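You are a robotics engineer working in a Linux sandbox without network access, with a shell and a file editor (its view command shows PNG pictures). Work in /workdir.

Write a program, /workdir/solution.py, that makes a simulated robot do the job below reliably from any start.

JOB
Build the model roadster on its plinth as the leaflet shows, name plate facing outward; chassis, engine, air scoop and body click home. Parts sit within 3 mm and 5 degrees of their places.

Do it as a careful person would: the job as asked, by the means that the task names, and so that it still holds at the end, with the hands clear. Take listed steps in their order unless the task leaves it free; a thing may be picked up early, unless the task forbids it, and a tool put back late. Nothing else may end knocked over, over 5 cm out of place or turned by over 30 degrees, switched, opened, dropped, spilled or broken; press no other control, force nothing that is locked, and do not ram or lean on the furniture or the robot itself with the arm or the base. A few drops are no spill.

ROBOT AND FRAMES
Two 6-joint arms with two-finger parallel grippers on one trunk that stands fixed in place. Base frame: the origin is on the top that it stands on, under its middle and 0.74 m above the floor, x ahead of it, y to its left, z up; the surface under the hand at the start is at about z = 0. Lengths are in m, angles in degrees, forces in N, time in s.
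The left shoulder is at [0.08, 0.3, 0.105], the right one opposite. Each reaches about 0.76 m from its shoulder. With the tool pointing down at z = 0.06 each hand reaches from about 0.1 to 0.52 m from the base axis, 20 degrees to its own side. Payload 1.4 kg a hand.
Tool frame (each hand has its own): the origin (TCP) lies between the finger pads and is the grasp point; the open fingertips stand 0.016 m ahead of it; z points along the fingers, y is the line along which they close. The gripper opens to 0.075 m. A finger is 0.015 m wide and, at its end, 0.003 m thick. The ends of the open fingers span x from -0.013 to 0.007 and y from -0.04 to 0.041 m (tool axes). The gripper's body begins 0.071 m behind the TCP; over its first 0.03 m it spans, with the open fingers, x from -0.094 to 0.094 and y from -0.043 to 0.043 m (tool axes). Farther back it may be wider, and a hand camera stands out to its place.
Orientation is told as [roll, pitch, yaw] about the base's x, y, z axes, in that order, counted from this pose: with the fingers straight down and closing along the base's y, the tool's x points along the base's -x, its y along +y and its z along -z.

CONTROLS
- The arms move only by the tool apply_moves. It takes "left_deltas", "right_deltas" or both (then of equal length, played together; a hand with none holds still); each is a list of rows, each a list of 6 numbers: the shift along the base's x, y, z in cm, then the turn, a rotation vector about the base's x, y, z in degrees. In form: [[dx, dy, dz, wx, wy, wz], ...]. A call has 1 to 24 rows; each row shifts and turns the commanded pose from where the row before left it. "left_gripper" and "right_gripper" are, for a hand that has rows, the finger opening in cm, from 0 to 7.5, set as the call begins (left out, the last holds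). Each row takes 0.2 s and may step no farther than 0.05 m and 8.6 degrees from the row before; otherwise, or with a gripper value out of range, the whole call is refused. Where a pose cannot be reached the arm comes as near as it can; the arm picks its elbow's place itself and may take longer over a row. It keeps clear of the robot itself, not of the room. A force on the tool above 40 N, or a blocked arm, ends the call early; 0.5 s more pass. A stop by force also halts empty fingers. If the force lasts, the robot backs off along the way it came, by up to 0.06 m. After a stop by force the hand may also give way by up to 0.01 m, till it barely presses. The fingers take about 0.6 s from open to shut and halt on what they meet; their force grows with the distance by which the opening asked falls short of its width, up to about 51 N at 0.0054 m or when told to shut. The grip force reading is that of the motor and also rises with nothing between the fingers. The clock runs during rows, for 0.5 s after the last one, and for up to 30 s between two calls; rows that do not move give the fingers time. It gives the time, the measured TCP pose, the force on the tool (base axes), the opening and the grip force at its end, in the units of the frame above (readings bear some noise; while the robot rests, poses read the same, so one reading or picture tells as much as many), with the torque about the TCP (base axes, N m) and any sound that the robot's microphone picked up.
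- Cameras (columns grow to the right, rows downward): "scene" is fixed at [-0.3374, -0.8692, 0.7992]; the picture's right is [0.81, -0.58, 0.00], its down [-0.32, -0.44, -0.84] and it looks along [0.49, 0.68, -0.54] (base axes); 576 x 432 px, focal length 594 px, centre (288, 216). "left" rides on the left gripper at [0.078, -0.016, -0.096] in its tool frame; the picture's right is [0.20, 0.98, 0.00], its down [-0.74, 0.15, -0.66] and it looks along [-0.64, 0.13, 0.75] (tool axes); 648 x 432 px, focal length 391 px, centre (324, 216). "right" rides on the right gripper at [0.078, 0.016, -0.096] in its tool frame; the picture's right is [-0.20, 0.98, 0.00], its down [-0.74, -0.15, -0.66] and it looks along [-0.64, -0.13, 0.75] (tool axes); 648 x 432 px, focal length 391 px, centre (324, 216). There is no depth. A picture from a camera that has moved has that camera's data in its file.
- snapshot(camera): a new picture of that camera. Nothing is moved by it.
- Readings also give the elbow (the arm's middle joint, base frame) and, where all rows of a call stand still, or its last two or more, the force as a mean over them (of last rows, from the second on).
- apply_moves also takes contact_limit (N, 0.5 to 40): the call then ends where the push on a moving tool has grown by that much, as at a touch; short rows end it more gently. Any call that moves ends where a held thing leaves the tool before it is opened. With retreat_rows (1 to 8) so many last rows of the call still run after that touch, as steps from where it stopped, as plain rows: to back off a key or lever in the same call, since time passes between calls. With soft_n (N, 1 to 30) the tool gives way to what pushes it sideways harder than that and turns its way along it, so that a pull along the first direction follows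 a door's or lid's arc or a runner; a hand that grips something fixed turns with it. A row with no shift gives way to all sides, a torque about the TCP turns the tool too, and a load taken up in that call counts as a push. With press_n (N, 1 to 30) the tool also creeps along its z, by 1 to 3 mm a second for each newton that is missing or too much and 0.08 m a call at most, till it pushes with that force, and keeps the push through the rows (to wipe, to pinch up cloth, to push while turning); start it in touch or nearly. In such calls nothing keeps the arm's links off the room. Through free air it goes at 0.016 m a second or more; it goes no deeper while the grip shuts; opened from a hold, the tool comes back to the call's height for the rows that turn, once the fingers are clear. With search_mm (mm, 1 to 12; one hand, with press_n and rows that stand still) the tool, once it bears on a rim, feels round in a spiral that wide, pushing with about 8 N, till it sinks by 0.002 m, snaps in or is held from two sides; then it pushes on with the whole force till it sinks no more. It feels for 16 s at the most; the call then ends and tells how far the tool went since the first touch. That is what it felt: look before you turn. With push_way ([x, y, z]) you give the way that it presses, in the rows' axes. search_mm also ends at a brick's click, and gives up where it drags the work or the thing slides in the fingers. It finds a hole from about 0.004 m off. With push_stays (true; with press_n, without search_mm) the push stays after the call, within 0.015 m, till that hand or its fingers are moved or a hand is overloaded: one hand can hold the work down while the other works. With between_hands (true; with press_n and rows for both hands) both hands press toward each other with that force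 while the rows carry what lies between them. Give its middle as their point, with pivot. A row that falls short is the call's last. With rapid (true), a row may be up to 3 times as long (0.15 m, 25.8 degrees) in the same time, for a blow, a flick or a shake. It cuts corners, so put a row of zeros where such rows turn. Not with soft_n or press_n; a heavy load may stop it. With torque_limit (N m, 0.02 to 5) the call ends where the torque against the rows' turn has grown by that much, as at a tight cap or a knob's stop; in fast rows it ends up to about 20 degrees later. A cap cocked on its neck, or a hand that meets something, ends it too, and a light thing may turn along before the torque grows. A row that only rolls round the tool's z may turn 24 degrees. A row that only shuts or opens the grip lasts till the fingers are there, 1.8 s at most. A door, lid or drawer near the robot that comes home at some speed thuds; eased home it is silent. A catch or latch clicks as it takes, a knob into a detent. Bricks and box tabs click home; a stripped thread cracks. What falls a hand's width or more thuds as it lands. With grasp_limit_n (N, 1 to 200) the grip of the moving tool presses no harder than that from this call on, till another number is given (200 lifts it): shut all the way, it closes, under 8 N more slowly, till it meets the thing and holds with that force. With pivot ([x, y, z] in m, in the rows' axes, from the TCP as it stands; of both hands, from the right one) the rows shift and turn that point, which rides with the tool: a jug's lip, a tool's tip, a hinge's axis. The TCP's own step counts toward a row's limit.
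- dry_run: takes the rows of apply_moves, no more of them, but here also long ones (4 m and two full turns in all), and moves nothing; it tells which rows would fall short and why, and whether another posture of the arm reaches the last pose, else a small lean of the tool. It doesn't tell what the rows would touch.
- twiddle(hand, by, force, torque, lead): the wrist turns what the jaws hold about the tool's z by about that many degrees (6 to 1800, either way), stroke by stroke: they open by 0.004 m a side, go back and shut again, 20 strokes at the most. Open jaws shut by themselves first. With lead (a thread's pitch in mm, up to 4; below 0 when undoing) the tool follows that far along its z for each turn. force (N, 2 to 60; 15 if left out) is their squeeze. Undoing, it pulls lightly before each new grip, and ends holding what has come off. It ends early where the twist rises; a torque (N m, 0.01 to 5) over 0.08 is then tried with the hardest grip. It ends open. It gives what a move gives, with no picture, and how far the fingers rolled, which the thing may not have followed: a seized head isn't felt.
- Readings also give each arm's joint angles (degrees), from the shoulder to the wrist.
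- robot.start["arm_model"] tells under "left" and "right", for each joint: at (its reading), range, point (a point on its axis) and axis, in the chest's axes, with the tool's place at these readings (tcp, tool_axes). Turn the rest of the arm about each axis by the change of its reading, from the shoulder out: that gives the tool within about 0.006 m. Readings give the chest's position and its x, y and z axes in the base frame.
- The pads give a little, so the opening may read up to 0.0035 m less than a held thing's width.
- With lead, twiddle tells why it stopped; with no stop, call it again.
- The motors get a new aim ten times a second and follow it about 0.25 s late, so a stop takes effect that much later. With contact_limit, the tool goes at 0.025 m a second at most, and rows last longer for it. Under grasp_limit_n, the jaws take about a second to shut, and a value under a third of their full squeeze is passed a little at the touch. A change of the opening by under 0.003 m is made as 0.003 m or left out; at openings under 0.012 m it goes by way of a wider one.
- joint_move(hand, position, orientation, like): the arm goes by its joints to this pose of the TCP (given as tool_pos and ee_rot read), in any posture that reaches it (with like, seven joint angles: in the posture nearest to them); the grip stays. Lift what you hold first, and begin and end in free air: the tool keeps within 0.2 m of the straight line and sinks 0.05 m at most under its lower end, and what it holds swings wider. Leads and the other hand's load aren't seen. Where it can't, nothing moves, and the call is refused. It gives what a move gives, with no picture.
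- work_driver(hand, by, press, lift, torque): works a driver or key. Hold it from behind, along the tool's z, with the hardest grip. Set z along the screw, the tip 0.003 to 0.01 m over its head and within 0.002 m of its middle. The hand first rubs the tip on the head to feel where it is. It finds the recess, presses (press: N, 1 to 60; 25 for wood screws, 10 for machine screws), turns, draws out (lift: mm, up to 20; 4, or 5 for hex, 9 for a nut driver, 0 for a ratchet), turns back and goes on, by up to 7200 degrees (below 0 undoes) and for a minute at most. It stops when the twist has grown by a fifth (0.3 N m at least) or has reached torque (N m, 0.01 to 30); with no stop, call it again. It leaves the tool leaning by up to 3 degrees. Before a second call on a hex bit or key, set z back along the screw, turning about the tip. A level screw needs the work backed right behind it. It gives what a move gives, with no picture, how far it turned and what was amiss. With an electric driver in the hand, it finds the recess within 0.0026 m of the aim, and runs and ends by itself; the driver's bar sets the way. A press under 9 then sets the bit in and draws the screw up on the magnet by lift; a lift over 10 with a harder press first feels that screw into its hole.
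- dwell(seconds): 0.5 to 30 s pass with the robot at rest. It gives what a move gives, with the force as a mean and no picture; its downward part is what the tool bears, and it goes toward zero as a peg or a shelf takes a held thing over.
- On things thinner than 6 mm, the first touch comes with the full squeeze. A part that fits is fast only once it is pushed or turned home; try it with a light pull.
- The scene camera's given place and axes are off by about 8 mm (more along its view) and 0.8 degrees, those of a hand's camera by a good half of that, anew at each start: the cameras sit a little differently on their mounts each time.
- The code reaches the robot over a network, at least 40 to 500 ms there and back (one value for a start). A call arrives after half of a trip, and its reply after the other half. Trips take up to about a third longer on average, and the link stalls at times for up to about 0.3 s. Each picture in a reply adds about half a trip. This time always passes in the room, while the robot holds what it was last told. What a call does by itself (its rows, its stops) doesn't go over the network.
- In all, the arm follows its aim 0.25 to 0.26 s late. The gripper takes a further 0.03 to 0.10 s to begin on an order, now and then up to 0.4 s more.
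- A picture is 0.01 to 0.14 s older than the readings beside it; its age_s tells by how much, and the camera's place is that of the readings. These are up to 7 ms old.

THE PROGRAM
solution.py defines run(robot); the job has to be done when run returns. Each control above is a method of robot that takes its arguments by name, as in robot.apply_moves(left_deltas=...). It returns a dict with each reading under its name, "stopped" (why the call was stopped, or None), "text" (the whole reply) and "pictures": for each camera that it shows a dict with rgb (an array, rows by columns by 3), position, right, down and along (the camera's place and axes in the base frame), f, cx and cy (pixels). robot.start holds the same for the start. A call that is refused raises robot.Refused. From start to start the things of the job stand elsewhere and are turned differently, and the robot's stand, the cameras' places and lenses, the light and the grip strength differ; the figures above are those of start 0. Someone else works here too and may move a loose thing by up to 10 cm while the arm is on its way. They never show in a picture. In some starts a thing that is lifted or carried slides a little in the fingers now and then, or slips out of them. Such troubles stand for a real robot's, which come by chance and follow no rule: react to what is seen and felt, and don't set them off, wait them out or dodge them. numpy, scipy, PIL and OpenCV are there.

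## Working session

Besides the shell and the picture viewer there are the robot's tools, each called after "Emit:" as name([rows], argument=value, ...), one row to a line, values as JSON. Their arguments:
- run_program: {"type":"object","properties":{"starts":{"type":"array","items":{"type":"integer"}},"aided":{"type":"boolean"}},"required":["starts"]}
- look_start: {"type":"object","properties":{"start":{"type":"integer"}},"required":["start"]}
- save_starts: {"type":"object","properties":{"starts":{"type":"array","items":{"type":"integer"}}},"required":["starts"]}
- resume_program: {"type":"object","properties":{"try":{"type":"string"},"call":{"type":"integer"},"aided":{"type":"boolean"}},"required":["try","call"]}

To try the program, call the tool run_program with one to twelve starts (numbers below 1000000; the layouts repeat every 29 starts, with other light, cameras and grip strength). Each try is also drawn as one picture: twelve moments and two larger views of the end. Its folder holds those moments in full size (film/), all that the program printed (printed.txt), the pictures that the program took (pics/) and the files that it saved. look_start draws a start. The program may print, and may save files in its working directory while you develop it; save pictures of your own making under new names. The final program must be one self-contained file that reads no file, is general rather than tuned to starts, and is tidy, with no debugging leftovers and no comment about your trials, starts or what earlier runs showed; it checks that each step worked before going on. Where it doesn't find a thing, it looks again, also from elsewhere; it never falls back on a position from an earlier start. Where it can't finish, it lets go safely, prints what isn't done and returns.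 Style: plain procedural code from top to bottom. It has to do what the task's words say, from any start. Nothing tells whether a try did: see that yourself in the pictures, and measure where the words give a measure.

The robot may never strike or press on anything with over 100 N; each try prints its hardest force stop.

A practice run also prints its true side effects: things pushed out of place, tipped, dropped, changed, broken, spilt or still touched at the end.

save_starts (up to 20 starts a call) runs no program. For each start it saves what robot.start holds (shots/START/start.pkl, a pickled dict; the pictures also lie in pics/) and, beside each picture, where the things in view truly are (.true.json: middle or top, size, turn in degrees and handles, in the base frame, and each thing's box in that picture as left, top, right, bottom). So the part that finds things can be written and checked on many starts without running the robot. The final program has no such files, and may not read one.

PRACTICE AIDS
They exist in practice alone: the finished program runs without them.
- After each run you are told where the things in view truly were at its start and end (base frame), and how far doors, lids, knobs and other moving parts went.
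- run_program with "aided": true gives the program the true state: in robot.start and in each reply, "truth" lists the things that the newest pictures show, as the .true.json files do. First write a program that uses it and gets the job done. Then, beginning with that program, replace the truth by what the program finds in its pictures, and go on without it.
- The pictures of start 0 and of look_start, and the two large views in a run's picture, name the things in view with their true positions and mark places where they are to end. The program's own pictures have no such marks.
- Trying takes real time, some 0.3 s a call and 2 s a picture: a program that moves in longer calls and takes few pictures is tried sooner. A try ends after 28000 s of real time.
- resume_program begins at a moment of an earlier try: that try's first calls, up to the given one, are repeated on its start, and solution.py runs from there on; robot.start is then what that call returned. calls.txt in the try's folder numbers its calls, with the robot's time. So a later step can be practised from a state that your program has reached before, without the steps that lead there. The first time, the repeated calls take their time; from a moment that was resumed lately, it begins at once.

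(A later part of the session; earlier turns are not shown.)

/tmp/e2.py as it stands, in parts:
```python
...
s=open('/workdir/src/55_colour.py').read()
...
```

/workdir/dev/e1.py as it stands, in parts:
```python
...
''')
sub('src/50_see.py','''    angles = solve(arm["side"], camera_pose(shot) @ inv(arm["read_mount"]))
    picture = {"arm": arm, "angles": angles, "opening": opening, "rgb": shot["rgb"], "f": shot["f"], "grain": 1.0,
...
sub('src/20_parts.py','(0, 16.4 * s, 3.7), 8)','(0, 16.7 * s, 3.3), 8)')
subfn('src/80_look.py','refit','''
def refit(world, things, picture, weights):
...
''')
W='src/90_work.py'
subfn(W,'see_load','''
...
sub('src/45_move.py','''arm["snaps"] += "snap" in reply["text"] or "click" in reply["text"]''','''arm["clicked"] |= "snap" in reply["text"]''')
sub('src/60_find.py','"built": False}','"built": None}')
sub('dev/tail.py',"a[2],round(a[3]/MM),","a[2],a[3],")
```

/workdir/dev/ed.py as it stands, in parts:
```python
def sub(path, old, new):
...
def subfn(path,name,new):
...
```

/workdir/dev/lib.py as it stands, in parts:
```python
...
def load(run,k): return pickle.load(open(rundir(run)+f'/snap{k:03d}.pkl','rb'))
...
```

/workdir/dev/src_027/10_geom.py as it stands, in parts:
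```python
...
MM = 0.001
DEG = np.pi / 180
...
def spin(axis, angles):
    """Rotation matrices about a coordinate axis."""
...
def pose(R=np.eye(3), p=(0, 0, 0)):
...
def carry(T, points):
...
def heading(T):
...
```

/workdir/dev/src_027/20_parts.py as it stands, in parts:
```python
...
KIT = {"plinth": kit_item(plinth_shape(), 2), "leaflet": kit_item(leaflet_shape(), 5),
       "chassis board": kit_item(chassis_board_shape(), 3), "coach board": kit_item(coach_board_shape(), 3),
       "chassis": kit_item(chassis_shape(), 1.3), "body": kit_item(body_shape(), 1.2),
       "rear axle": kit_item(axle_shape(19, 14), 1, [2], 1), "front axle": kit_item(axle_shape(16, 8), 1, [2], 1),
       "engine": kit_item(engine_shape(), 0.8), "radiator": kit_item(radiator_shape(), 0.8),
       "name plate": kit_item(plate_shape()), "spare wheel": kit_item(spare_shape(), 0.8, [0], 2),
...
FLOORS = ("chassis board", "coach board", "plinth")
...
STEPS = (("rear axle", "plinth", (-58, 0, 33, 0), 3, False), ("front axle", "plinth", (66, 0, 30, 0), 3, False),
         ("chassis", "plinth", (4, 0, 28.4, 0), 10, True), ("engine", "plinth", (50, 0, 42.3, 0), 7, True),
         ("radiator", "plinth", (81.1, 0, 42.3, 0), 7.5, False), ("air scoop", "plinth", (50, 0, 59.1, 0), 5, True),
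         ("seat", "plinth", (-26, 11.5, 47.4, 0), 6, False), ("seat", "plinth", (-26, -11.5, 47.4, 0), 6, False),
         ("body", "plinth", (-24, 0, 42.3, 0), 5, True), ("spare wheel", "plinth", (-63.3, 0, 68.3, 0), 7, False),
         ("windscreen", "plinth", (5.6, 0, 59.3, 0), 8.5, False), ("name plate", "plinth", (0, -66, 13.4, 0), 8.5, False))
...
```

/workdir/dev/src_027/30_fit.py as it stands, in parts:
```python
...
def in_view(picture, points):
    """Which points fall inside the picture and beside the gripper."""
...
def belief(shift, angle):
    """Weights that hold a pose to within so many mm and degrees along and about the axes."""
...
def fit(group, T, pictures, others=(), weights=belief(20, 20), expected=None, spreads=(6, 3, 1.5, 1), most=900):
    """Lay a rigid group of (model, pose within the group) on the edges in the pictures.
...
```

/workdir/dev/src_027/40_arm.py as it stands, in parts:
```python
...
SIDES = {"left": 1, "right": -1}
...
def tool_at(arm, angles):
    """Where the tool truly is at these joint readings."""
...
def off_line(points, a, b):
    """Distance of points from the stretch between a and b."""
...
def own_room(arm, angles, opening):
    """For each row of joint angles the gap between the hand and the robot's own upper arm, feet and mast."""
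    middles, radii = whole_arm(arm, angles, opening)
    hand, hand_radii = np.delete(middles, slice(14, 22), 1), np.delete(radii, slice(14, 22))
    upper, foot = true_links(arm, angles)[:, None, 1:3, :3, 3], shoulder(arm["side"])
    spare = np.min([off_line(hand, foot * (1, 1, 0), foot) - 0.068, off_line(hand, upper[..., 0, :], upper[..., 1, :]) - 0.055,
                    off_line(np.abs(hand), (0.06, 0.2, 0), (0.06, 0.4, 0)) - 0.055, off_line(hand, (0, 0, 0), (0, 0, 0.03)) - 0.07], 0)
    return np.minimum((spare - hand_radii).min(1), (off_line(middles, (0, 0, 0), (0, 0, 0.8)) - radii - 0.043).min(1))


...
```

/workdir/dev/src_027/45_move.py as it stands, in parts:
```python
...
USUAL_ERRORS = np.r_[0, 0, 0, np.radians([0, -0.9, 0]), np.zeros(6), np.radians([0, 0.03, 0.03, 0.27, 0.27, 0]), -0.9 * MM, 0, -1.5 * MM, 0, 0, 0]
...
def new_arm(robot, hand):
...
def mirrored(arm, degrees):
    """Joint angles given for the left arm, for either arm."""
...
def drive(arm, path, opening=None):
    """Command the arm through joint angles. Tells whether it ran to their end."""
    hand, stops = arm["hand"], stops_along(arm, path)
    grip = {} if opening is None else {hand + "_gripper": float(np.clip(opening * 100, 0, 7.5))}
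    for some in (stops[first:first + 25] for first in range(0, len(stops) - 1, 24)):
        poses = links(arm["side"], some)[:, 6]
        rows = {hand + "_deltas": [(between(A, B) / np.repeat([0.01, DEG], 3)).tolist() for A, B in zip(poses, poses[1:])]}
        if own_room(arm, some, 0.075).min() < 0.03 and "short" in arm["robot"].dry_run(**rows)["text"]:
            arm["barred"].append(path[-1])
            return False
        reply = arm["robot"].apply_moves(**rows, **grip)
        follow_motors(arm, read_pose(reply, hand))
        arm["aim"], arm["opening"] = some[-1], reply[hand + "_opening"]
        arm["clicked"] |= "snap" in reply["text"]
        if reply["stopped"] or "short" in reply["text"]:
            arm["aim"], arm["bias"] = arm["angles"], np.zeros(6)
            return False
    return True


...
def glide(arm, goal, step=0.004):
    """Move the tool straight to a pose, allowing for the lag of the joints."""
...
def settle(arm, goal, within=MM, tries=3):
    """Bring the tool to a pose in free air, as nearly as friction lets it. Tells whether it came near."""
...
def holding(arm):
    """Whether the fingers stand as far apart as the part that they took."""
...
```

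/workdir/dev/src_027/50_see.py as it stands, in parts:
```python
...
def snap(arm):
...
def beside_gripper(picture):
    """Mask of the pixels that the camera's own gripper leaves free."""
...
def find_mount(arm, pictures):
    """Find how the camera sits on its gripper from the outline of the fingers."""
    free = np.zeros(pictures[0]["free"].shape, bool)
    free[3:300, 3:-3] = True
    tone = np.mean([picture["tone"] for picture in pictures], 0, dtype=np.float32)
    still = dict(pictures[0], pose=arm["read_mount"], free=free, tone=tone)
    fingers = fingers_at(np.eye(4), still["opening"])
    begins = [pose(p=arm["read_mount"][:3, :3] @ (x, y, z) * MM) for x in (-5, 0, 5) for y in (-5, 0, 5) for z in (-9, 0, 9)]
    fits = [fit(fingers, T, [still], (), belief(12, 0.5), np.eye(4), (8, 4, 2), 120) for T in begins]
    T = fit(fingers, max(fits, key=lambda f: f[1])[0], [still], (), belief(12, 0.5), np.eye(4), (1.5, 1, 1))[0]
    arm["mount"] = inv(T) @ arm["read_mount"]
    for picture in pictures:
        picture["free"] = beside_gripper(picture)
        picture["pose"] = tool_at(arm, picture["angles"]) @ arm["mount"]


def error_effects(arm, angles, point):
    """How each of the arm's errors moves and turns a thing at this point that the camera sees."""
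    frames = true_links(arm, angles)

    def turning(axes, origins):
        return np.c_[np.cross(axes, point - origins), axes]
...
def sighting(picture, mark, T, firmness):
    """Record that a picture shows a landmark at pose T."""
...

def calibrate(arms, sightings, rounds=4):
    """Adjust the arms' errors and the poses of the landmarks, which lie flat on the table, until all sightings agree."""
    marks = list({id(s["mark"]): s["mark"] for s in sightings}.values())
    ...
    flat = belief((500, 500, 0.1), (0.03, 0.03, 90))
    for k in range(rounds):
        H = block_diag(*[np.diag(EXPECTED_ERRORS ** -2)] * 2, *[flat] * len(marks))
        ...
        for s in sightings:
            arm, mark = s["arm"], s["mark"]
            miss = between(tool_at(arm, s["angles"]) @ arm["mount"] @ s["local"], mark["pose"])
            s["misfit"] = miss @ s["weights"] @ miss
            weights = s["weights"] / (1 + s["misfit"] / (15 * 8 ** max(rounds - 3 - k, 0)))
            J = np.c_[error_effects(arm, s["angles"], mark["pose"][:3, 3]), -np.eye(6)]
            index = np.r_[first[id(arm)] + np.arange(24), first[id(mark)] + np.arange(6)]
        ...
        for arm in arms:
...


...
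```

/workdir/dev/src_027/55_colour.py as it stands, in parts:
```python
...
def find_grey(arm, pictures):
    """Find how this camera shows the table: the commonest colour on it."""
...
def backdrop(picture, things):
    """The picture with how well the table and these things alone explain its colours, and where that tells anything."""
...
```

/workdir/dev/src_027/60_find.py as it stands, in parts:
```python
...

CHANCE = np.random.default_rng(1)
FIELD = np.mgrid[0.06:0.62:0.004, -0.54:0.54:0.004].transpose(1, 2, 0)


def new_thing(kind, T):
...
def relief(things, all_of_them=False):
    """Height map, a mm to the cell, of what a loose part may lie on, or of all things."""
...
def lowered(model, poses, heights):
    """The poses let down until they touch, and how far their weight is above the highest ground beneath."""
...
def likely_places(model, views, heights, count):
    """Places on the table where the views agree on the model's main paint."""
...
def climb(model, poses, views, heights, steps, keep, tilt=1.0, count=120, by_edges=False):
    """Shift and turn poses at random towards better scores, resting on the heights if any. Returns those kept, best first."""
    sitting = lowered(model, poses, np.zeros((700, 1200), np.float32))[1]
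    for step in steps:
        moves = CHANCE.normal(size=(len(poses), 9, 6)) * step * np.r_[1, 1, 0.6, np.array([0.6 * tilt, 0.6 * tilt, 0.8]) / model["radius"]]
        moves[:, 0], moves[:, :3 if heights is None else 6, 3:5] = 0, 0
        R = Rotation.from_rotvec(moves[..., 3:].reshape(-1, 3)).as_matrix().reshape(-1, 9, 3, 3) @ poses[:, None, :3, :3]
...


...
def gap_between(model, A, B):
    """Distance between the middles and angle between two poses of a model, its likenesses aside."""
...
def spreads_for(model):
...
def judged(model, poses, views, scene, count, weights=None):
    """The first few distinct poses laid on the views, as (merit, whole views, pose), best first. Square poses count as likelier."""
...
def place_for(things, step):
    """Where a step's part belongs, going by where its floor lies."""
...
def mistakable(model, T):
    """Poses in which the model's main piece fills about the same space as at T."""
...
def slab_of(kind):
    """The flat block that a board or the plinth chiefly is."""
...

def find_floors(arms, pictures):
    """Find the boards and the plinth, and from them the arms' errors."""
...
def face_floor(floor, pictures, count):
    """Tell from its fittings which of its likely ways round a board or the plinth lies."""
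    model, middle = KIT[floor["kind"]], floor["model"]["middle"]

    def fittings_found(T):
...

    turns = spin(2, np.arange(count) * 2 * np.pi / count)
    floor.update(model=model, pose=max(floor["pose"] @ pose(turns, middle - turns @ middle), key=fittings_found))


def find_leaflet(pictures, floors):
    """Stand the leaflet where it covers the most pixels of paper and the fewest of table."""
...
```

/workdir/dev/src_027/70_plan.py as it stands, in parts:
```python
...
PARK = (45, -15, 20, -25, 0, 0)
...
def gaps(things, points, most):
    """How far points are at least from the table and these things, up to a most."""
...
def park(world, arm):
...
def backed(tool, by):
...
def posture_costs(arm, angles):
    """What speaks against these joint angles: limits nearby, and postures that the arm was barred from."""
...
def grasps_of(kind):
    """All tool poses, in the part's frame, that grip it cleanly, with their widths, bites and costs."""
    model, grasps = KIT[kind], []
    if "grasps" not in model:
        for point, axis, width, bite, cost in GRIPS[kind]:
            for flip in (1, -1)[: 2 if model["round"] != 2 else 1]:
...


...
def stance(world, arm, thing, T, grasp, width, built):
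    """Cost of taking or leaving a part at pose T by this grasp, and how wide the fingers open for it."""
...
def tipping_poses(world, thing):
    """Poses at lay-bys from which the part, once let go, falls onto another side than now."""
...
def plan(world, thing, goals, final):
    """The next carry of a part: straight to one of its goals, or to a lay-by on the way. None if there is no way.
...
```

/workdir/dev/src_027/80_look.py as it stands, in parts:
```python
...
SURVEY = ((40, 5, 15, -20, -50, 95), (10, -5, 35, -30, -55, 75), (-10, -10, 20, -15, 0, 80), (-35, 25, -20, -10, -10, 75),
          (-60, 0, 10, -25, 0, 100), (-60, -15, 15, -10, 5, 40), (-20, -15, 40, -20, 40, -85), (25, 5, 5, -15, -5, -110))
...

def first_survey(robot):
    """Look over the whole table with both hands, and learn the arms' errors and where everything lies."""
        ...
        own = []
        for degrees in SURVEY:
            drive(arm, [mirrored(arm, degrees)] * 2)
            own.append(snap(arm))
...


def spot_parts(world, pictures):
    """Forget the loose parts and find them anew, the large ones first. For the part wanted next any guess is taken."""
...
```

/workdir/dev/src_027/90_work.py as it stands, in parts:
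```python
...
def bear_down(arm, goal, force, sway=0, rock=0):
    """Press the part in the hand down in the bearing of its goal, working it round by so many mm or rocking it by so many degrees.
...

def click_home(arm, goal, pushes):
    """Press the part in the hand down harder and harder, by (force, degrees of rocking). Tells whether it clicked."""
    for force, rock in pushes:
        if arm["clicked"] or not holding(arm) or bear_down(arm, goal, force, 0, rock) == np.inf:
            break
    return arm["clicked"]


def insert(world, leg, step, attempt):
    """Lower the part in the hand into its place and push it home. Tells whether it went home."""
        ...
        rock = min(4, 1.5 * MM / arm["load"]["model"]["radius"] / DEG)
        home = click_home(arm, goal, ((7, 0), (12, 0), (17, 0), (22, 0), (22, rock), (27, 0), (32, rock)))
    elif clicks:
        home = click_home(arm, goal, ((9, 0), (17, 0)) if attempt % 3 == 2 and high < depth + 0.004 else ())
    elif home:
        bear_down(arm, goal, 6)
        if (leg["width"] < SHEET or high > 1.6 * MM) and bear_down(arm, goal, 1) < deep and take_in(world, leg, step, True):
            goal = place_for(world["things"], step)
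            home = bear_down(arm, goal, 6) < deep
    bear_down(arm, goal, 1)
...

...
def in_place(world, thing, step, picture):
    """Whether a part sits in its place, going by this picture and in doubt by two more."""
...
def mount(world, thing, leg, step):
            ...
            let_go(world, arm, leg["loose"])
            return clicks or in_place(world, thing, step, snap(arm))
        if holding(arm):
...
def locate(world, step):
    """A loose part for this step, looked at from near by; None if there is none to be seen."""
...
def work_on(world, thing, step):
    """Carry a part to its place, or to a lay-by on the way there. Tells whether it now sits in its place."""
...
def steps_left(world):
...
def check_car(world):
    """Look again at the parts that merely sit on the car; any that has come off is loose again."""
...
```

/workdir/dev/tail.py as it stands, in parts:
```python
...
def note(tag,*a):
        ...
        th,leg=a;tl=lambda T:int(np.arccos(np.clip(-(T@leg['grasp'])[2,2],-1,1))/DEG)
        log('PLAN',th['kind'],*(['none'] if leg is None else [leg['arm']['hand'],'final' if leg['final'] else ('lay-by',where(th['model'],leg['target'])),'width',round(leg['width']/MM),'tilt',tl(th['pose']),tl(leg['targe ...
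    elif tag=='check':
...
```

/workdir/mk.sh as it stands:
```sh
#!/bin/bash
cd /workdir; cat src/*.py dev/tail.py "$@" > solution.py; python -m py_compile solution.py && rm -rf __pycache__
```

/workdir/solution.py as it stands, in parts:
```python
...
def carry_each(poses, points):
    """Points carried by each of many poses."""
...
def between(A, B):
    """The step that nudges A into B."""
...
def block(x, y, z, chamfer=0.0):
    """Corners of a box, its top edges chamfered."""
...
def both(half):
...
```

```bash
cd /workdir/dev && cat > /tmp/e.py <<'E'
from ed import *
subfn('src/60_find.py','find_floors','''
def find_floors(arms, pictures, chassis_side):
    """Find the boards and the plinth, and from them the arms' errors. Gives none unless all three show clearly."""
    flat = relief([])
    for arm in arms:
        arm["errors"] = USUAL_ERRORS
    place_cameras(pictures)
    views, floors = [backdrop(picture, []) for picture in pictures], []
    for kind, side, turns in zip(FLOORS, (chassis_side, -chassis_side, 0), ([-90], [-90], range(0, 180, 15))):
        slab = slab_of(kind)
        poses = [pose(spin(2, a * DEG), p) for p in likely_places(slab, views, flat, 4) if p[1] * side >= 0 for a in turns]
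        if not poses:
            return []
        T = climb(slab, np.array(poses), views, flat, np.geomspace(0.03, 0.003, 10), 3, 0, 300)[0]
        floors.append(dict(new_thing(kind, T), model=slab))
    for spreads, rough in (((6, 3, 1.5), True), ((6, 3, 1.5, 1), False), ((2, 1, 1), False)):
        calibrate(arms, sight_floors(floors, pictures, views if rough else None, spreads))
        place_cameras(pictures)
    shares = [face_floor(floor, pictures, count) for floor, count in zip(floors, (2, 4, 2))]
    calibrate(arms, sight_floors(floors, pictures, None, (1.5, 1)))
    place_cameras(pictures)
    note("floors", shares)
    return floors if min(shares) > FOUND else []


def sight_floors(floors, pictures, views, spreads):
    """Sightings of the floors in the pictures, by their edges; with views, first roughly by their colours."""
    sightings, flat = [], relief([])
    for k, picture in enumerate(pictures):
        for floor in floors:
            model, T = floor["model"], floor["pose"]
            if in_view(picture, carry(T, model["spot"][:200])).mean() < 0.12:
                continue
            if views:
                T = climb(model, np.array([T] * 3), [views[k]], flat, np.geomspace(0.012, 0.001, 14), 2, 0, 800)[0]
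            T, found, firmness = fit([(model, np.eye(4))], T, [picture], (), belief(8, 2), None, spreads, 400)
            if found > 0.45:
                sightings.append(sighting(picture, floor, T, firmness))
    return sightings
''')
sub('src/60_find.py','''    """Tell from its fittings which of its likely ways round a board or the plinth lies."""''','''    """Tell from its fittings which of its likely ways round a board or the plinth lies. Gives the share of them that was found."""''')
sub('src/60_find.py','''key=fittings_found))
''','''key=fittings_found))
    return fittings_found(floor["pose"])
''')
sub('src/60_find.py','''CHANCE = np.random.default_rng(1)
''','''CHANCE = np.random.default_rng(1)
FOUND = 0.0
''')
sub('src/50_see.py','''    for picture in pictures:
        picture["free"] = beside_gripper(picture)
        picture["pose"] = tool_at(arm, picture["angles"]) @ arm["mount"]
''','''    for picture in pictures:
        picture["free"] = beside_gripper(picture)
    place_cameras(pictures)


def place_cameras(pictures):
    """Work out anew, from what is now known of the arms, where these pictures were taken from."""
    for picture in pictures:
        picture["pose"] = tool_at(picture["arm"], picture["angles"]) @ picture["arm"]["mount"]
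''')
sub('src/50_see.py','def calibrate(arms, sightings, rounds=4):','def calibrate(arms, sightings):')
sub('src/50_see.py','for k in range(rounds):','for patience in (512, 64, 8, 1, 1, 1):')
sub('src/50_see.py','''            s["misfit"] = miss @ s["weights"] @ miss
            weights = s["weights"] / (1 + s["misfit"] / (15 * 8 ** max(rounds - 3 - k, 0)))
''','''            weights = s["weights"] / (1 + miss @ s["weights"] @ miss / (15 * patience))
''')
subfn('src/80_look.py','first_survey','''
def sweep(arm, spread):
    """Pictures of the table from the survey's postures, off by up to so many degrees. They also tell about the camera."""
    pictures = []
    drive(arm, [mirrored(arm, PARK)], 0.075)
    for degrees in SURVEY:
        drive(arm, [mirrored(arm, degrees + CHANCE.uniform(-spread, spread, 6))] * 2)
        pictures.append(snap(arm))
    drive(arm, [mirrored(arm, PARK)] * 2)
    find_mount(arm, pictures)
    find_grey(arm, pictures)
    return pictures


def first_survey(robot):
    """Look over the whole table with both hands, and learn the arms' errors and where everything lies; None if that fails."""
    arms = [new_arm(robot, hand) for hand in SIDES]
    for arm in arms:
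        drive(arm, [mirrored(arm, (0, 0, 10, -15, 0, 0)), mirrored(arm, PARK)], 0.075)
    for spread in (0, 3, 3):
        pictures = [picture for arm in arms for picture in sweep(arm, spread)]
        floors = find_floors(arms, pictures, 1) or find_floors(arms, pictures, -1)
        if floors:
            world = {"arms": arms, "things": floors + [find_leaflet(pictures, floors)], "plinth": floors[2], "in_vain": []}
            spot_parts(world, pictures)
            return world
    return None
''')
sub('src/80_look.py','''    drive(arm, [mirrored(arm, PARK)], 0.075)
    for degrees in SURVEY:
        drive(''','''    for degrees in SURVEY:
        drive(''')
E
PYTHONPATH=. python /tmp/e.py
cat > g1.py <<'E'
from lib import *
import json,time
def note(tag,*a):
    if tag=='floors': print(np.round(a[0],2),end=' ',flush=True)
class Fake:
    def __init__(s,d):
        n=int(d.split('start')[1]);s.start=pickle.load(open(f'/workdir/shots/{n}/start.pkl','rb'));s.files=sorted(glob.glob(d+'/pics/*.json'))[3:];s.k=0
    def snapshot(s,camera):
        f=s.files[s.k];s.k+=1;assert camera in f,(f,camera)
        p=json.load(open(f));p['rgb']=cv2.imread(f[:-4]+'png')[:,:,::-1].copy();return {'pictures':{camera:p}}
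def drive(*a): return True
for d in sys.argv[1:]:
    r=Fake(d);arms=[new_arm(r,h) for h in SIDES];t=time.time()
    pics=[p for arm in arms for p in sweep(arm,0)]
    print(d.split('/')[-1],end=' ')
    for side in (1,-1):
        fl=find_floors(arms,pics,side);print([(*(f['pose'][:2,3]/MM).round().astype(int).tolist(),round(heading(f['pose'])/DEG)) for f in fl],end=' | ')
    print(round(time.time()-t))
E
cd /workdir; (OMP_NUM_THREADS=1 python dev/g1.py runs/026_start* > /tmp/g26.txt 2>&1 &) ; OMP_NUM_THREADS=1 timeout 570 python dev/g1.py runs/027_start* 2>&1 | tail -20; cat /tmp/g26.txt
```

```text
Traceback (most recent call last):
  File "/workdir/dev/g1.py", line 14, in <module>
    pics=[p for arm in arms for p in sweep(arm,0)]
                                     ~~~~~^^^^^^^
  File "/workdir/src/80_look.py", line 16, in sweep
    drive(arm, [mirrored(arm, degrees + CHANCE.uniform(-spread, spread, 6))] * 2)
    ~~~~~^^^^^^^^^^^^^^^^^^^^^^^^^^^^^^^^^^^^^^^^^^^^^^^^^^^^^^^^^^^^^^^^^^^^^^^^
  File "/workdir/src/45_move.py", line 63, in drive
    reply = arm["robot"].apply_moves(**rows, **grip)
            ^^^^^^^^^^^^^^^^^^^^^^^^
AttributeError: 'Fake' object has no attribute 'apply_moves'
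Traceback (most recent call last):
  File "/workdir/dev/g1.py", line 14, in <module>
    pics=[p for arm in arms for p in sweep(arm,0)]
                                     ~~~~~^^^^^^^
  File "/workdir/src/80_look.py", line 16, in sweep
    drive(arm, [mirrored(arm, degrees + CHANCE.uniform(-spread, spread, 6))] * 2)
    ~~~~~^^^^^^^^^^^^^^^^^^^^^^^^^^^^^^^^^^^^^^^^^^^^^^^^^^^^^^^^^^^^^^^^^^^^^^^^
  File "/workdir/src/45_move.py", line 63, in drive
    reply = arm["robot"].apply_moves(**rows, **grip)
            ^^^^^^^^^^^^^^^^^^^^^^^^
AttributeError: 'Fake' object has no attribute 'apply_moves'
```

```bash
cd /workdir; sed -i 's/^from lib import \*/exec(open("\/workdir\/dev\/lib.py").read())/' dev/g1.py; (OMP_NUM_THREADS=1 python dev/g1.py runs/026_start* > /tmp/g26.txt 2>&1 &) ; OMP_NUM_THREADS=1 timeout 570 python dev/g1.py runs/027_start* 2>&1 | tail -20; cat /tmp/g26.txt
```

```text
027_start45 [0.67 0.7  0.71] [(385, 196, -89), (395, -328, -85), (325, -42, 2)] | [0.18 0.45 0.69] [(393, -336, -85), (383, 188, -89), (322, -40, 2)] | 25
027_start48 [0.61 0.7  0.71] [(323, 191, -90), (325, -339, -90), (267, -82, -25)] | [0.16 0.36 0.69] [(323, -343, -90), (320, 188, -90), (265, -76, -25)] | 20
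027_start49 [0.64 0.7  0.66] [(322, 341, -90), (320, -189, -90), (297, 74, -88)] | [0.29 0.25 0.65] [(319, -180, -90), (321, 330, -90), (297, 73, -88)] | 30
027_start52 [0.57 0.73 0.66] [(341, 329, -84), (362, -194, -90), (345, 51, 11)] | [0.3  0.27 0.64] [(362, -199, -90), (343, 323, 96), (346, 55, 11)] | 29
027_start53 [0.74 0.65 0.67] [(325, 297, -88), (343, -251, -94), (288, 25, -91)] | [0.18 0.47 0.59] [(341, -260, -94), (324, 288, -88), (287, 26, -91)] | 24
027_start55 [0.67 0.71 0.71] [(330, 340, -90), (328, -191, -90), (299, 54, -168)] | [0.17 0.29 0.68] [(326, -201, -90), (329, 329, -90), (298, 53, -168)] | 14
027_start56 [0.66 0.72 0.73] [(378, 392, -90), (387, -152, -88), (289, 110, 95)] | [0.24 0.27 0.72] [(386, -165, -89), (377, 380, 90), (288, 107, 95)] | 11
027_start57 [0.55 0.66 0.62] [(320, 288, -90), (329, -250, -90), (325, 9, -99)] | [0.16 0.18 0.52] [(328, -259, -90), (319, 280, 90), (324, 10, -99)] | 11
027_start65 [0.73 0.69 0.75] [(382, 351, -91), (390, -186, -92), (311, 68, 148)] | [0.27 0.37 0.72] [(387, -196, -92), (383, 341, 89), (310, 68, 148)] | 10
027_start80 [0.63 0.7  0.66] [(324, 341, -90), (328, -189, -90), (369, 79, -98)] | [0.21 0.42 0.66] [(328, -200, -90), (324, 330, -90), (369, 78, -98)] | 13
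026_start34 [0.69 0.72 0.7 ] [(334, 344, -90), (339, -187, -89), (288, 79, -88)] | [0.19 0.17 0.67] [(337, -198, -90), (333, 333, 90), (287, 79, -88)] | 31
026_start35 [0.65 0.64 0.7 ] [(379, 341, -92), (371, -199, -86), (366, 67, 15)] | [0.27 0.17 0.59] [(368, -191, -86), (379, 335, -92), (365, 70, 15)] | 28
026_start36 [0.65 0.68 0.69] [(383, 350, -91), (391, -187, -92), (311, 67, 148)] | [0.22 0.32 0.68] [(389, -197, -92), (383, 340, 89), (311, 67, 148)] | 25
026_start37 [0.67 0.68 0.68] [(382, 341, -90), (369, -201, -85), (392, 73, -176)] | [0.24 0.2  0.67] [(368, -211, -85), (381, 331, -180), (390, 72, -176)] | 31
026_start40 [0.64 0.7  0.72] [(333, 341, -88), (331, -194, -89), (269, 101, -173)] | [0.22 0.36 0.7 ] [(332, -205, -89), (331, 330, -88), (269, 100, -173)] | 16
026_start42 [0.75 0.72 0.73] [(371, 345, -89), (376, -183, -89), (344, 38, -171)] | [0.33 0.34 0.71] [(375, -192, -89), (372, 336, -179), (343, 39, -171)] | 14
026_start43 [0.66 0.71 0.72] [(346, 338, -90), (342, -204, -86), (351, 110, -175)] | [0.19 0.3  0.71] [(342, -214, -86), (346, 328, 90), (351, 110, -175)] | 11
026_start44 [0.62 0.65 0.67] [(360, 353, -102), (390, -192, -83), (322, 56, 166)] | [0.21 0.31 0.64] [(392, -194, -83), (358, 346, 168), (322, 58, 166)] | 10
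026_start47 [0.61 0.66 0.64] [(370, 343, -90), (353, -211, -78), (358, 79, -163)] | [0.2  0.29 0.62] [(353, -217, -78), (372, 336, 90), (358, 82, -164)] | 13
026_start51 [0.68 0.69 0.72] 
```

```bash
cd /workdir/dev && cat > /tmp/e.py <<'E'
from ed import *
sub('src/60_find.py','FOUND = 0.0\n','')
sub('src/60_find.py','    note("floors", shares)\n    return floors if min(shares) > FOUND else []','    note("floors", np.round(shares, 2).tolist())\n    return floors if min(shares) > 0.42 else []')
sub('src/45_move.py','''        reply = arm["robot"].apply_moves(**rows, **grip)
''','''        try:
            reply = arm["robot"].apply_moves(**rows, **grip)
        except arm["robot"].Refused:
            return False
''')
sub('src/45_move.py','''        arm["clicked"] |= "snap" in reply["text"]
''','''        snapped, popped = reply["text"].rfind("snap"), reply["text"].rfind("pop")
        arm["clicked"] = arm["clicked"] if snapped == popped else snapped > popped
''')
sub('src/45_move.py','''    """Command the arm through joint angles. Tells whether it ran to their end."""''','''    """Command the arm through joint angles, and listen for a part that snaps in or pops out. Tells whether it ran to their end."""''')
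subfn('src/90_work.py','click_home','''
def click_home(arm, goal, pushes):
    """Press the part in the hand down harder and harder, by (force, degrees of rocking), until it clicks and stays so."""
    for force, rock in pushes:
        if arm["clicked"] or not holding(arm) or bear_down(arm, goal, force, 0, rock) == np.inf:
            break
        for eased in (0.55 * force, 0.2 * force) if arm["clicked"] else ():
            bear_down(arm, goal, eased)
''')
sub('src/90_work.py','        home = click_home(arm, goal, ((7, 0)','        click_home(arm, goal, ((7, 0)')
sub('src/90_work.py','        home = click_home(arm, goal, ((9, 0)','        click_home(arm, goal, ((9, 0)')
sub('src/90_work.py','''    bear_down(arm, goal, 1)
    return home
''','''    bear_down(arm, goal, 1)
    return arm["clicked"] if clicks else home
''')
sub('src/90_work.py','return clicks or in_place(world, thing, step, snap(arm))','return arm["clicked"] if clicks else in_place(world, thing, step, snap(arm))')
subfn('src/90_work.py','run','''
def build_car(world):
    """Take the leaflet's steps in their order, for as long as the next one can be done."""
    tries = dict.fromkeys(STEPS, 0)
    while steps_left(world):
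        step = steps_left(world)[0]
        tries[step] += 1
        thing = locate(world, step) if tries[step] <= 10 else None
        if thing is None:
            break
        if work_on(world, thing, step):
            thing.update(pose=place_for(world["things"], step), built=step)
            note("DONE", step[0])
        if [left[0] for left in steps_left(world)[:1]] in ([], ["body"]):
            check_car(world)


def run(robot):
    world = first_survey(robot)
    if world is None:
        print("Nothing done: the plinth and the parts boards were not found.")
        return
    build_car(world)
    for arm in world["arms"]:
        park(world, arm)
    left = [step[0] for step in steps_left(world)]
    print("Not done: " + ", ".join(left) if left else "The roadster is built.")
''')
E
PYTHONPATH=. python /tmp/e.py; cd ..; cat src/*.py | awk 'length>130 {print NR": "length}' | wc -l; grep -n '.\{131,\}' src/*.py | grep -v "note(" | cut -c1-220
```

```text
36
src/20_parts.py:82:    return [(block(both(1.9), both(24), (10, 28)), "chrome", "sharp"), (block(both(1.9), both(22.4), (11.6, 26.4)), "any", "hole"),
src/20_parts.py:161:         "chassis": [((0, 0, 8), 1, 49.8, 5, 0), ((0, 0, 10), 1, 49.8, 3.5, 1), ((22, 0, 8), 1, 49.8, 5, 1.5), ((-22, 0, 9), 1, 49.8, 5, 1.5)],
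src/20_parts.py:164:                      ((0, 0, 23.5), 1, 30, 1, 2.5), ((0, 7, 15), 2, 30, 3, 3), ((0, -7, 15), 2, 30, 3, 3), ((0, 0, 15), 2, 30, -1, 5)],
src/20_parts.py:175:# The leaflet's steps: the part, the floor that it goes on, its place and turn there, the depth of its socket, and whether it clicks.
src/20_parts.py:182:RACKS = (("spare wheel", "coach board", (65, 5, 10.5, 0), 5.5, False), ("windscreen", "coach board", (-55.5, 78.3, 6, -90), 7, False),
src/20_parts.py:183:         ("name plate", "coach board", (49.7, 78.3, 5.5, 0), 7, False), ("name plate", "coach board", (49.7, 78.3, 5.5, 180), 7, False))
src/40_arm.py:149:                    off_line(np.abs(hand), (0.06, 0.2, 0), (0.06, 0.4, 0)) - 0.055, off_line(hand, (0, 0, 0), (0, 0, 0.03)) - 0.07], 0)
src/45_move.py:7:USUAL_ERRORS = np.r_[0, 0, 0, np.radians([0, -0.9, 0]), np.zeros(6), np.radians([0, 0.03, 0.03, 0.27, 0.27, 0]), -0.9 * MM, 0, -1.5 * MM, 0, 0, 0]
src/45_move.py:54:    """Command the arm through joint angles, and listen for a part that snaps in or pops out. Tells whether it ran to their end."""
src/50_see.py:92:        pull = H @ np.concatenate([USUAL_ERRORS - arm["errors"] for arm in arms] + [between(m["pose"], levelled(m["pose"])) for m in marks])
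src/55_colour.py:130:    edge, way, left, right, crease, length = (model[key][index[::every]] for key in ("edge", "way", "left", "right", "crease", "length"))
src/60_find.py:23:        cv2.fillConvexPoly(heights, cv2.convexHull(np.rint(corners[:, 1::-1] / MM + (600, 0)).astype(np.int32)), corners[:, 2].max())
src/60_find.py:56:    worth = [view["telling"].take(pixel_of(view, cloud)).mean() ** 2 / np.linalg.norm(view["pose"][:3, 3] - point) for view in views]
src/60_find.py:64:        moves = CHANCE.normal(size=(len(poses), 9, 6)) * step * np.r_[1, 1, 0.6, np.array([0.6 * tilt, 0.6 * tilt, 0.8]) / model["radius"]]
src/60_find.py:67:        tried, raised = pose(R, carry_each(poses, model["middle"])[:, None] + moves[..., :3] - R @ model["middle"]), sitting[:, None]
src/60_find.py:169:    """The first few distinct poses laid on the views, as (merit, whole views, pose), best first. Square poses count as likelier."""
src/60_find.py:176:            T = fit([(model, np.eye(4))], T if flat is None else flat, views, scene["others"], resting if weights is None else weights,
src/60_find.py:197:    turns = (spin(2, np.arange(16) * 22.5 * DEG + CHANCE.uniform())[:, None] @ model["rests"][np.r_[0, 0, :len(model["rests"])]]).reshape(-1, 3, 3)
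src/60_find.py:290:    """Tell from its fittings which of its likely ways round a board or the plinth lies. Gives the share of them that was found."""
src/60_find.py:328:    return new_thing("leaflet", fit([(KIT["leaflet"], np.eye(4))], T, pictures, (), belief((6, 6, 0.2), (0.1, 0.1, 3)), None, (6, 3, 1.5), 300)[0])
src/70_plan.py:37:    spare = [gaps(things, carry_each(tool_at(arm, angles), points), 0.02), gaps(things, middles[:, :21], 0.07) - radii[:21] - 0.002,
src/70_plan.py:129:                        grasps += [(S @ tool, width * MM, bite * MM, cost) for S in model["alike"][: 1 if model["round"] is None else 24]]
src/70_plan.py:233:            states, costs, openings = (np.concatenate(pair) for pair in ((states, spots), (costs, more), (openings, np.zeros_like(more))))
src/70_plan.py:240:                    "origin": states[0], "target": states[state], "wide": openings[stances[0]], "loose": openings[stances[1]], "cost": cost}
src/70_plan.py:246:                        same, k = np.nonzero(np.abs(at_goal - at_goal[state - 1, h]).max((2, 3)) < 1e-6) if built else (state - 1, h)
src/70_plan.py:247:                        extra, openings[same + 1, a, k] = stance(world, arms[a], thing, states[state], grasps[h], widths[h], built)
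src/80_look.py:7:BY_SIZE = ("chassis", "body", "rear axle", "front axle", "engine", "radiator", "name plate", "spare wheel", "seat", "windscreen", "air scoop")
src/80_look.py:68:        fits = [fit(group, T, pictures, (), belief((8, 8, 0.3), (0.1, 0.1, 3)), None, (6, 3, 1.5), 150) for T in (floor["pose"], poses[0])]
src/80_look.py:100:            costs = bearing + posture_costs(arm, angles) / 3 + 20 * (reach - distance) + 0.3 * np.abs(np.nan_to_num(angles) - arm["angles"]).max(1)
src/80_look.py:135:    found = judged(model, [T, *mistakable(model, T), *[guess[2] for guess in sorted(found, key=lambda guess: -guess[0])]], views, scene, 12)
src/80_look.py:150:        if worth > 0.75 and all(guess[0] < worth - 0.08 for guess in found if gap_between(thing["model"], guess[2], thing["pose"])[1] > 30 * DEG):
src/90_work.py:58:    if not (glide(arm, backed(tool, 0.014), 0.008) and settle(arm, backed(tool, 0.014)) and glide(arm, tool) and settle(arm, tool, MM, 2)):
src/90_work.py:124:    """Press the part in the hand down in the bearing of its goal, working it round by so many mm or rocking it by so many degrees.
src/90_work.py:237:        fits = [fit([(model, np.eye(4))], T, pictures, bodies(car_of(world), [thing]), belief(2, 4), None, (3, 1.5, 1), 300) for T in begins]
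src/90_work.py:283:    leg = plan(world, thing, goals, True) or plan(world, thing, goals, True) or plan(world, thing, tipping_poses(world, thing), False)
```

```bash
cd /workdir/dev && cat > /tmp/e.py <<'E'
from ed import *
sub('src/20_parts.py','''    return [(block(both(1.9), both(24), (10, 28)), "chrome", "sharp"), (block''','''    return [(block(both(1.9), both(24), (10, 28)), "chrome", "sharp"),
            (block''')
sub('src/20_parts.py','''((0, 0, 10), 1, 49.8, 3.5, 1), ((22''','''((0, 0, 10), 1, 49.8, 3.5, 1),
                     ((22''')
sub('src/20_parts.py','''((0, -7, 15), 2, 30, 3, 3), ((0, 0, 15), 2, 30, -1, 5)]''','''((0, -7, 15), 2, 30, 3, 3),
                      ((0, 0, 15), 2, 30, -1, 5)]''')
sub('src/20_parts.py',"# The leaflet's steps: the part, the floor that it goes on, its place and turn there, the depth of its socket, and whether it clicks.",
 "# The leaflet's steps: the part, the floor that it goes on, its place and turn there, the depth of its socket,\n# and whether it clicks. The racks on the coach board are told in the same way.")
sub('src/20_parts.py','''5.5, False), ("windscreen", "coach board"''','''5.5, False),
         ("windscreen", "coach board"''')
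sub('src/20_parts.py','''7, False), ("name plate", "coach board", (49.7, 78.3, 5.5, 180)''','''7, False),
         ("name plate", "coach board", (49.7, 78.3, 5.5, 180)''')
sub('src/40_arm.py','''    spare = np.min([off_line(hand, foot * (1, 1, 0), foot) - 0.068, off_line(hand, upper[..., 0, :], upper[..., 1, :]) - 0.055,
                    off_line(np.abs(hand), (0.06, 0.2, 0), (0.06, 0.4, 0)) - 0.055, off_line(hand, (0, 0, 0), (0, 0, 0.03)) - 0.07], 0)''',
'''    spare = np.min([off_line(hand, foot * (1, 1, 0), foot) - 0.068,
                    off_line(hand, upper[..., 0, :], upper[..., 1, :]) - 0.055,
                    off_line(np.abs(hand), (0.06, 0.2, 0), (0.06, 0.4, 0)) - 0.055,
                    off_line(hand, (0, 0, 0), (0, 0, 0.03)) - 0.07], 0)''')
sub('src/45_move.py','''USUAL_ERRORS = np.r_[0, 0, 0, np.radians([0, -0.9, 0]), np.zeros(6), np.radians([0, 0.03, 0.03, 0.27, 0.27, 0]), -0.9 * MM, 0, -1.5 * MM, 0, 0, 0]''',
'''
# An arm's errors: the shift and turn of its foot, each joint's offset, each joint's sag per N m, the shift and turn of its tool.
USUAL_ERRORS = np.r_[0, 0, 0, np.radians([0, -0.9, 0]), np.zeros(6), np.radians([0, 0.03, 0.03, 0.27, 0.27, 0]),
                     -0.9 * MM, 0, -1.5 * MM, 0, 0, 0]''')
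sub('src/45_move.py','and listen for a part that snaps in or pops out. Tells whether it ran to their end.','listening for a snap or a pop. Tells whether it ran to their end.')
sub('src/50_see.py','''for arm in arms] + [between(m["pose"]''','''for arm in arms]
                                  + [between(m["pose"]''')
sub('src/55_colour.py','''    edge, way, left, right, crease, length = (model[key][index[::every]] for key in ("edge", "way", "left", "right", "crease", "length"))''',
'''    keys = ("edge", "way", "left", "right", "crease", "length")
    edge, way, left, right, crease, length = (model[key][index[::every]] for key in keys)''')
sub('src/60_find.py','''        cv2.fillConvexPoly(heights, cv2.convexHull(np.rint(corners[:, 1::-1] / MM + (600, 0)).astype(np.int32)), corners[:, 2].max())''',
'''        cells = np.rint(corners[:, 1::-1] / MM + (600, 0)).astype(np.int32)
        cv2.fillConvexPoly(heights, cv2.convexHull(cells), corners[:, 2].max())''')
sub('src/60_find.py','''np.linalg.norm(view["pose"][:3, 3] - point) for view in views]''','''np.linalg.norm(view["pose"][:3, 3] - point)
             for view in views]''')
sub('src/60_find.py','''    sitting = lowered(model, poses, np.zeros((700, 1200), np.float32))[1]
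    for step in steps:
        moves = CHANCE.normal(size=(len(poses), 9, 6)) * step * np.r_[1, 1, 0.6, np.array([0.6 * tilt, 0.6 * tilt, 0.8]) / model["radius"]]
''','''    sitting = lowered(model, poses, relief([]))[1]
    scale = np.r_[1, 1, 0.6, np.array([0.6 * tilt, 0.6 * tilt, 0.8]) / model["radius"]]
    for step in steps:
        moves = CHANCE.normal(size=(len(poses), 9, 6)) * step * scale
''')
sub('src/60_find.py','''        tried, raised = pose(R, carry_each(poses, model["middle"])[:, None] + moves[..., :3] - R @ model["middle"]), sitting[:, None]
        if heights is not None:
            tried, raised = lowered(model, tried, heights)
''','''        tried = pose(R, carry_each(poses, model["middle"])[:, None] + moves[..., :3] - R @ model["middle"])
        tried, raised = (tried, sitting[:, None]) if heights is None else lowered(model, tried, heights)
''')
sub('src/60_find.py','as (merit, whole views, pose), best first. Square poses count as likelier.','as (merit, whole views, pose), best first. Square ones are likelier.')
sub('src/60_find.py','''            T = fit([(model, np.eye(4))], T if flat is None else flat, views, scene["others"], resting if weights is None else weights,
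                    None, spreads_for(model), 200)[0]''','''            T = fit([(model, np.eye(4))], T if flat is None else flat, views, scene["others"],
                    resting if weights is None else weights, None, spreads_for(model), 200)[0]''')
sub('src/60_find.py','''    turns = (spin(2, np.arange(16) * 22.5 * DEG + CHANCE.uniform())[:, None] @ model["rests"][np.r_[0, 0, :len(model["rests"])]]).reshape(-1, 3, 3)''',
'''    rests = model["rests"][np.r_[0, 0, :len(model["rests"])]]
    turns = (spin(2, np.arange(16) * 22.5 * DEG + CHANCE.uniform())[:, None] @ rests).reshape(-1, 3, 3)''')
sub('src/60_find.py','Tell from its fittings which of its likely ways round a board or the plinth lies. Gives the share of them that was found.','Tell from its fittings which way round a board or the plinth lies. Gives the share of them that was found.')
sub('src/60_find.py','''    return new_thing("leaflet", fit([(KIT["leaflet"], np.eye(4))], T, pictures, (), belief((6, 6, 0.2), (0.1, 0.1, 3)), None, (6, 3, 1.5), 300)[0])''',
'''    T = fit([(KIT["leaflet"], np.eye(4))], T, pictures, (), belief((6, 6, 0.2), (0.1, 0.1, 3)), None, (6, 3, 1.5), 300)[0]
    return new_thing("leaflet", T)''')
sub('src/70_plan.py','''points), 0.02), gaps(things, middles''','''points), 0.02),
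             gaps(things, middles''')
sub('src/70_plan.py','''                        grasps += [(S @ tool, width * MM, bite * MM, cost) for S in model["alike"][: 1 if model["round"] is None else 24]]''',
'''                        grasps += [(S @ tool, width * MM, bite * MM, cost) for S in rolls]''')
sub('src/70_plan.py','''    model, grasps = KIT[kind], []
''','''    model, grasps = KIT[kind], []
    rolls = model["alike"][: 1 if model["round"] is None else 24]
''')
sub('src/70_plan.py','''            states, costs, openings = (np.concatenate(pair) for pair in ((states, spots), (costs, more), (openings, np.zeros_like(more))))
            spots = []''','''            states, costs = np.concatenate([states, spots]), np.concatenate([costs, more])
            openings, spots = np.concatenate([openings, np.zeros_like(more)]), []''')
sub('src/70_plan.py',''', "cost": cost}''','}')
sub('dev/tail.py',""",'cost',round(float(leg['cost']),1)""","")
sub('src/70_plan.py','''                        same, k = np.nonzero(np.abs(at_goal - at_goal[state - 1, h]).max((2, 3)) < 1e-6) if built else (state - 1, h)
                        extra, openings[same + 1, a, k] = stance(world, arms[a], thing, states[state], grasps[h], widths[h], built)
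                        costs[same + 1, a, k] += extra''','''                        twins = built and np.abs(at_goal - at_goal[state - 1, h]).max((2, 3)) < 1e-6
                        same, k = np.nonzero(twins) if built else (state - 1, h)
                        extra, opening = stance(world, arms[a], thing, states[state], grasps[h], widths[h], built)
                        costs[same + 1, a, k] += extra
                        openings[same + 1, a, k] = opening''')
sub('src/80_look.py','''"name plate", "spare wheel", "seat", "windscreen"''','''"name plate", "spare wheel", "seat",
           "windscreen"''')
sub('src/80_look.py','''(6, 3, 1.5), 150) for T in (floor''','''(6, 3, 1.5), 150)
                for T in (floor''')
sub('src/80_look.py','''            costs = bearing + posture_costs(arm, angles) / 3 + 20 * (reach - distance) + 0.3 * np.abs(np.nan_to_num(angles) - arm["angles"]).max(1)''',
'''            swing = np.abs(np.nan_to_num(angles) - arm["angles"]).max(1)
            costs = bearing + posture_costs(arm, angles) / 3 + 20 * (reach - distance) + 0.3 * swing''')
sub('src/80_look.py','''    found = judged(model, [T, *mistakable(model, T), *[guess[2] for guess in sorted(found, key=lambda guess: -guess[0])]], views, scene, 12)''',
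'''    rivals = [guess[2] for guess in sorted(found, key=lambda guess: -guess[0])]
    found = judged(model, [T, *mistakable(model, T), *rivals], views, scene, 12)''')
sub('src/80_look.py','''        if worth > 0.75 and all(guess[0] < worth - 0.08 for guess in found if gap_between(thing["model"], guess[2], thing["pose"])[1] > 30 * DEG):''',
'''        rivals = [guess[0] for guess in found if gap_between(thing["model"], guess[2], thing["pose"])[1] > 30 * DEG]
        if worth > 0.75 and max(rivals, default=0) < worth - 0.08:''')
sub('src/90_work.py','''    if not (glide(arm, backed(tool, 0.014), 0.008) and settle(arm, backed(tool, 0.014)) and glide(arm, tool) and settle(arm, tool, MM, 2)):''',
'''    near = backed(tool, 0.014)
    if not (glide(arm, near, 0.008) and settle(arm, near) and glide(arm, tool) and settle(arm, tool, MM, 2)):''')
sub('src/90_work.py','in the bearing of its goal, working it round by so many mm or rocking it by so many degrees.','in the bearing of its goal, swaying it by so many mm or rocking it by so many degrees.')
sub('src/90_work.py','''(3, 1.5, 1), 300) for T in begins]''','''(3, 1.5, 1), 300)
                for T in begins]''')
sub('src/90_work.py','''    leg = plan(world, thing, goals, True) or plan(world, thing, goals, True) or plan(world, thing, tipping_poses(world, thing), False)''',
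'''    leg = plan(world, thing, goals, True) or plan(world, thing, goals, True)
    leg = leg or plan(world, thing, tipping_poses(world, thing), False)''')
E
PYTHONPATH=. python /tmp/e.py; cd ..; grep -n '.\{131,\}' src/*.py | grep -v "note(" | cut -c1-220
cat > final.sh <<'E'
#!/bin/bash
cd /workdir; cat src/*.py | grep -v '^ *note(' > solution.py; python -c "import ast;ast.parse(open('solution.py').read())"; grep -n "note" solution.py; wc -l solution.py
E
chmod +x final.sh; ./final.sh; python - <<'E'
import ast,re
s=open('/workdir/solution.py').read();t=ast.parse(s)
names=[n.name for n in t.body if isinstance(n,ast.FunctionDef)]+[x.id for n in t.body if isinstance(n,ast.Assign) for tt in n.targets for x in ast.walk(tt) if isinstance(x,ast.Name)]
for n in names:
    if len(re.findall(r'\b'+n+r'\b',s))<2: print('unused',n)
for f in ast.walk(t):
    if isinstance(f,ast.FunctionDef):
        st={x.id for x in ast.walk(f) if isinstance(x,ast.Name) and isinstance(x.ctx,ast.Store)}|{a.arg for a in f.args.args};ld={x.id for x in ast.walk(f) if isinstance(x,ast.Name) and isinstance(x.ctx,ast.Load)}
        if st-ld-{'_'}: print(f.name,st-ld-{'_'})
E
cat sm.py | head -30; ./mk.sh
```

```text
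2203 solution.py
import sys,glob,re
for r in sys.argv[1:]:
  for d in sorted(glob.glob(f'/workdir/runs/{r}*')):
    out=[];cur=''
    for l in open(d+'/log.txt'):
        m=re.match(r'\[(\d+) (\d+)s\] (.*)',l)
        if not m: cur+=' ?'+l.strip()[:80];continue
        c,t,x=m.groups();x=x.strip()
        if x.startswith('survey'): cur+='S'
        elif x.startswith('inspect'): cur+='i'
        elif x.startswith('PLAN'): cur+='[none]' if 'none' in x else '['+('L' if ' left ' in x else 'R')+('~' if 'lay-by' in x else '')+re.search(r'width (\d+)',x)[1]+' '+'/'.join(re.search(r'tilt (\d+) (\d+)',x).groups())+']'
        elif x.startswith('gripped'): cur+='g'
        elif x.startswith('hover'): cur+='v'
        elif x.startswith('load2'): cur+='+'
        elif x.startswith('down') and int(x.split()[2]): cur+='w' if int(x.split()[2])<100 else 'r'
        elif x.startswith('check'): cur+='c'
        elif x.startswith('OFF'): cur+='<'+x+'>'
        elif x.startswith('!!'):
            x=re.sub(r"'stops so far[^']*',? ?",'',x).replace(', ]',']')
            if x.endswith("[] None") or 'every row is in' in x: continue
            cur+='*' if x.endswith("snap'] None") else '{'+c+' '+x[4:60]+'}'
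        elif x.startswith('DONE'): out.append(f'{x[5:9]}@{c}:{cur}');cur=''
        elif x.startswith('END'): out.append(f'{cur} END {c}c {x[4:]}p {t}s')
        elif x.startswith(('CAPPED','Trace')): cur+=x[:6]
    print(d.split('/')[-1],' '.join(out))
```

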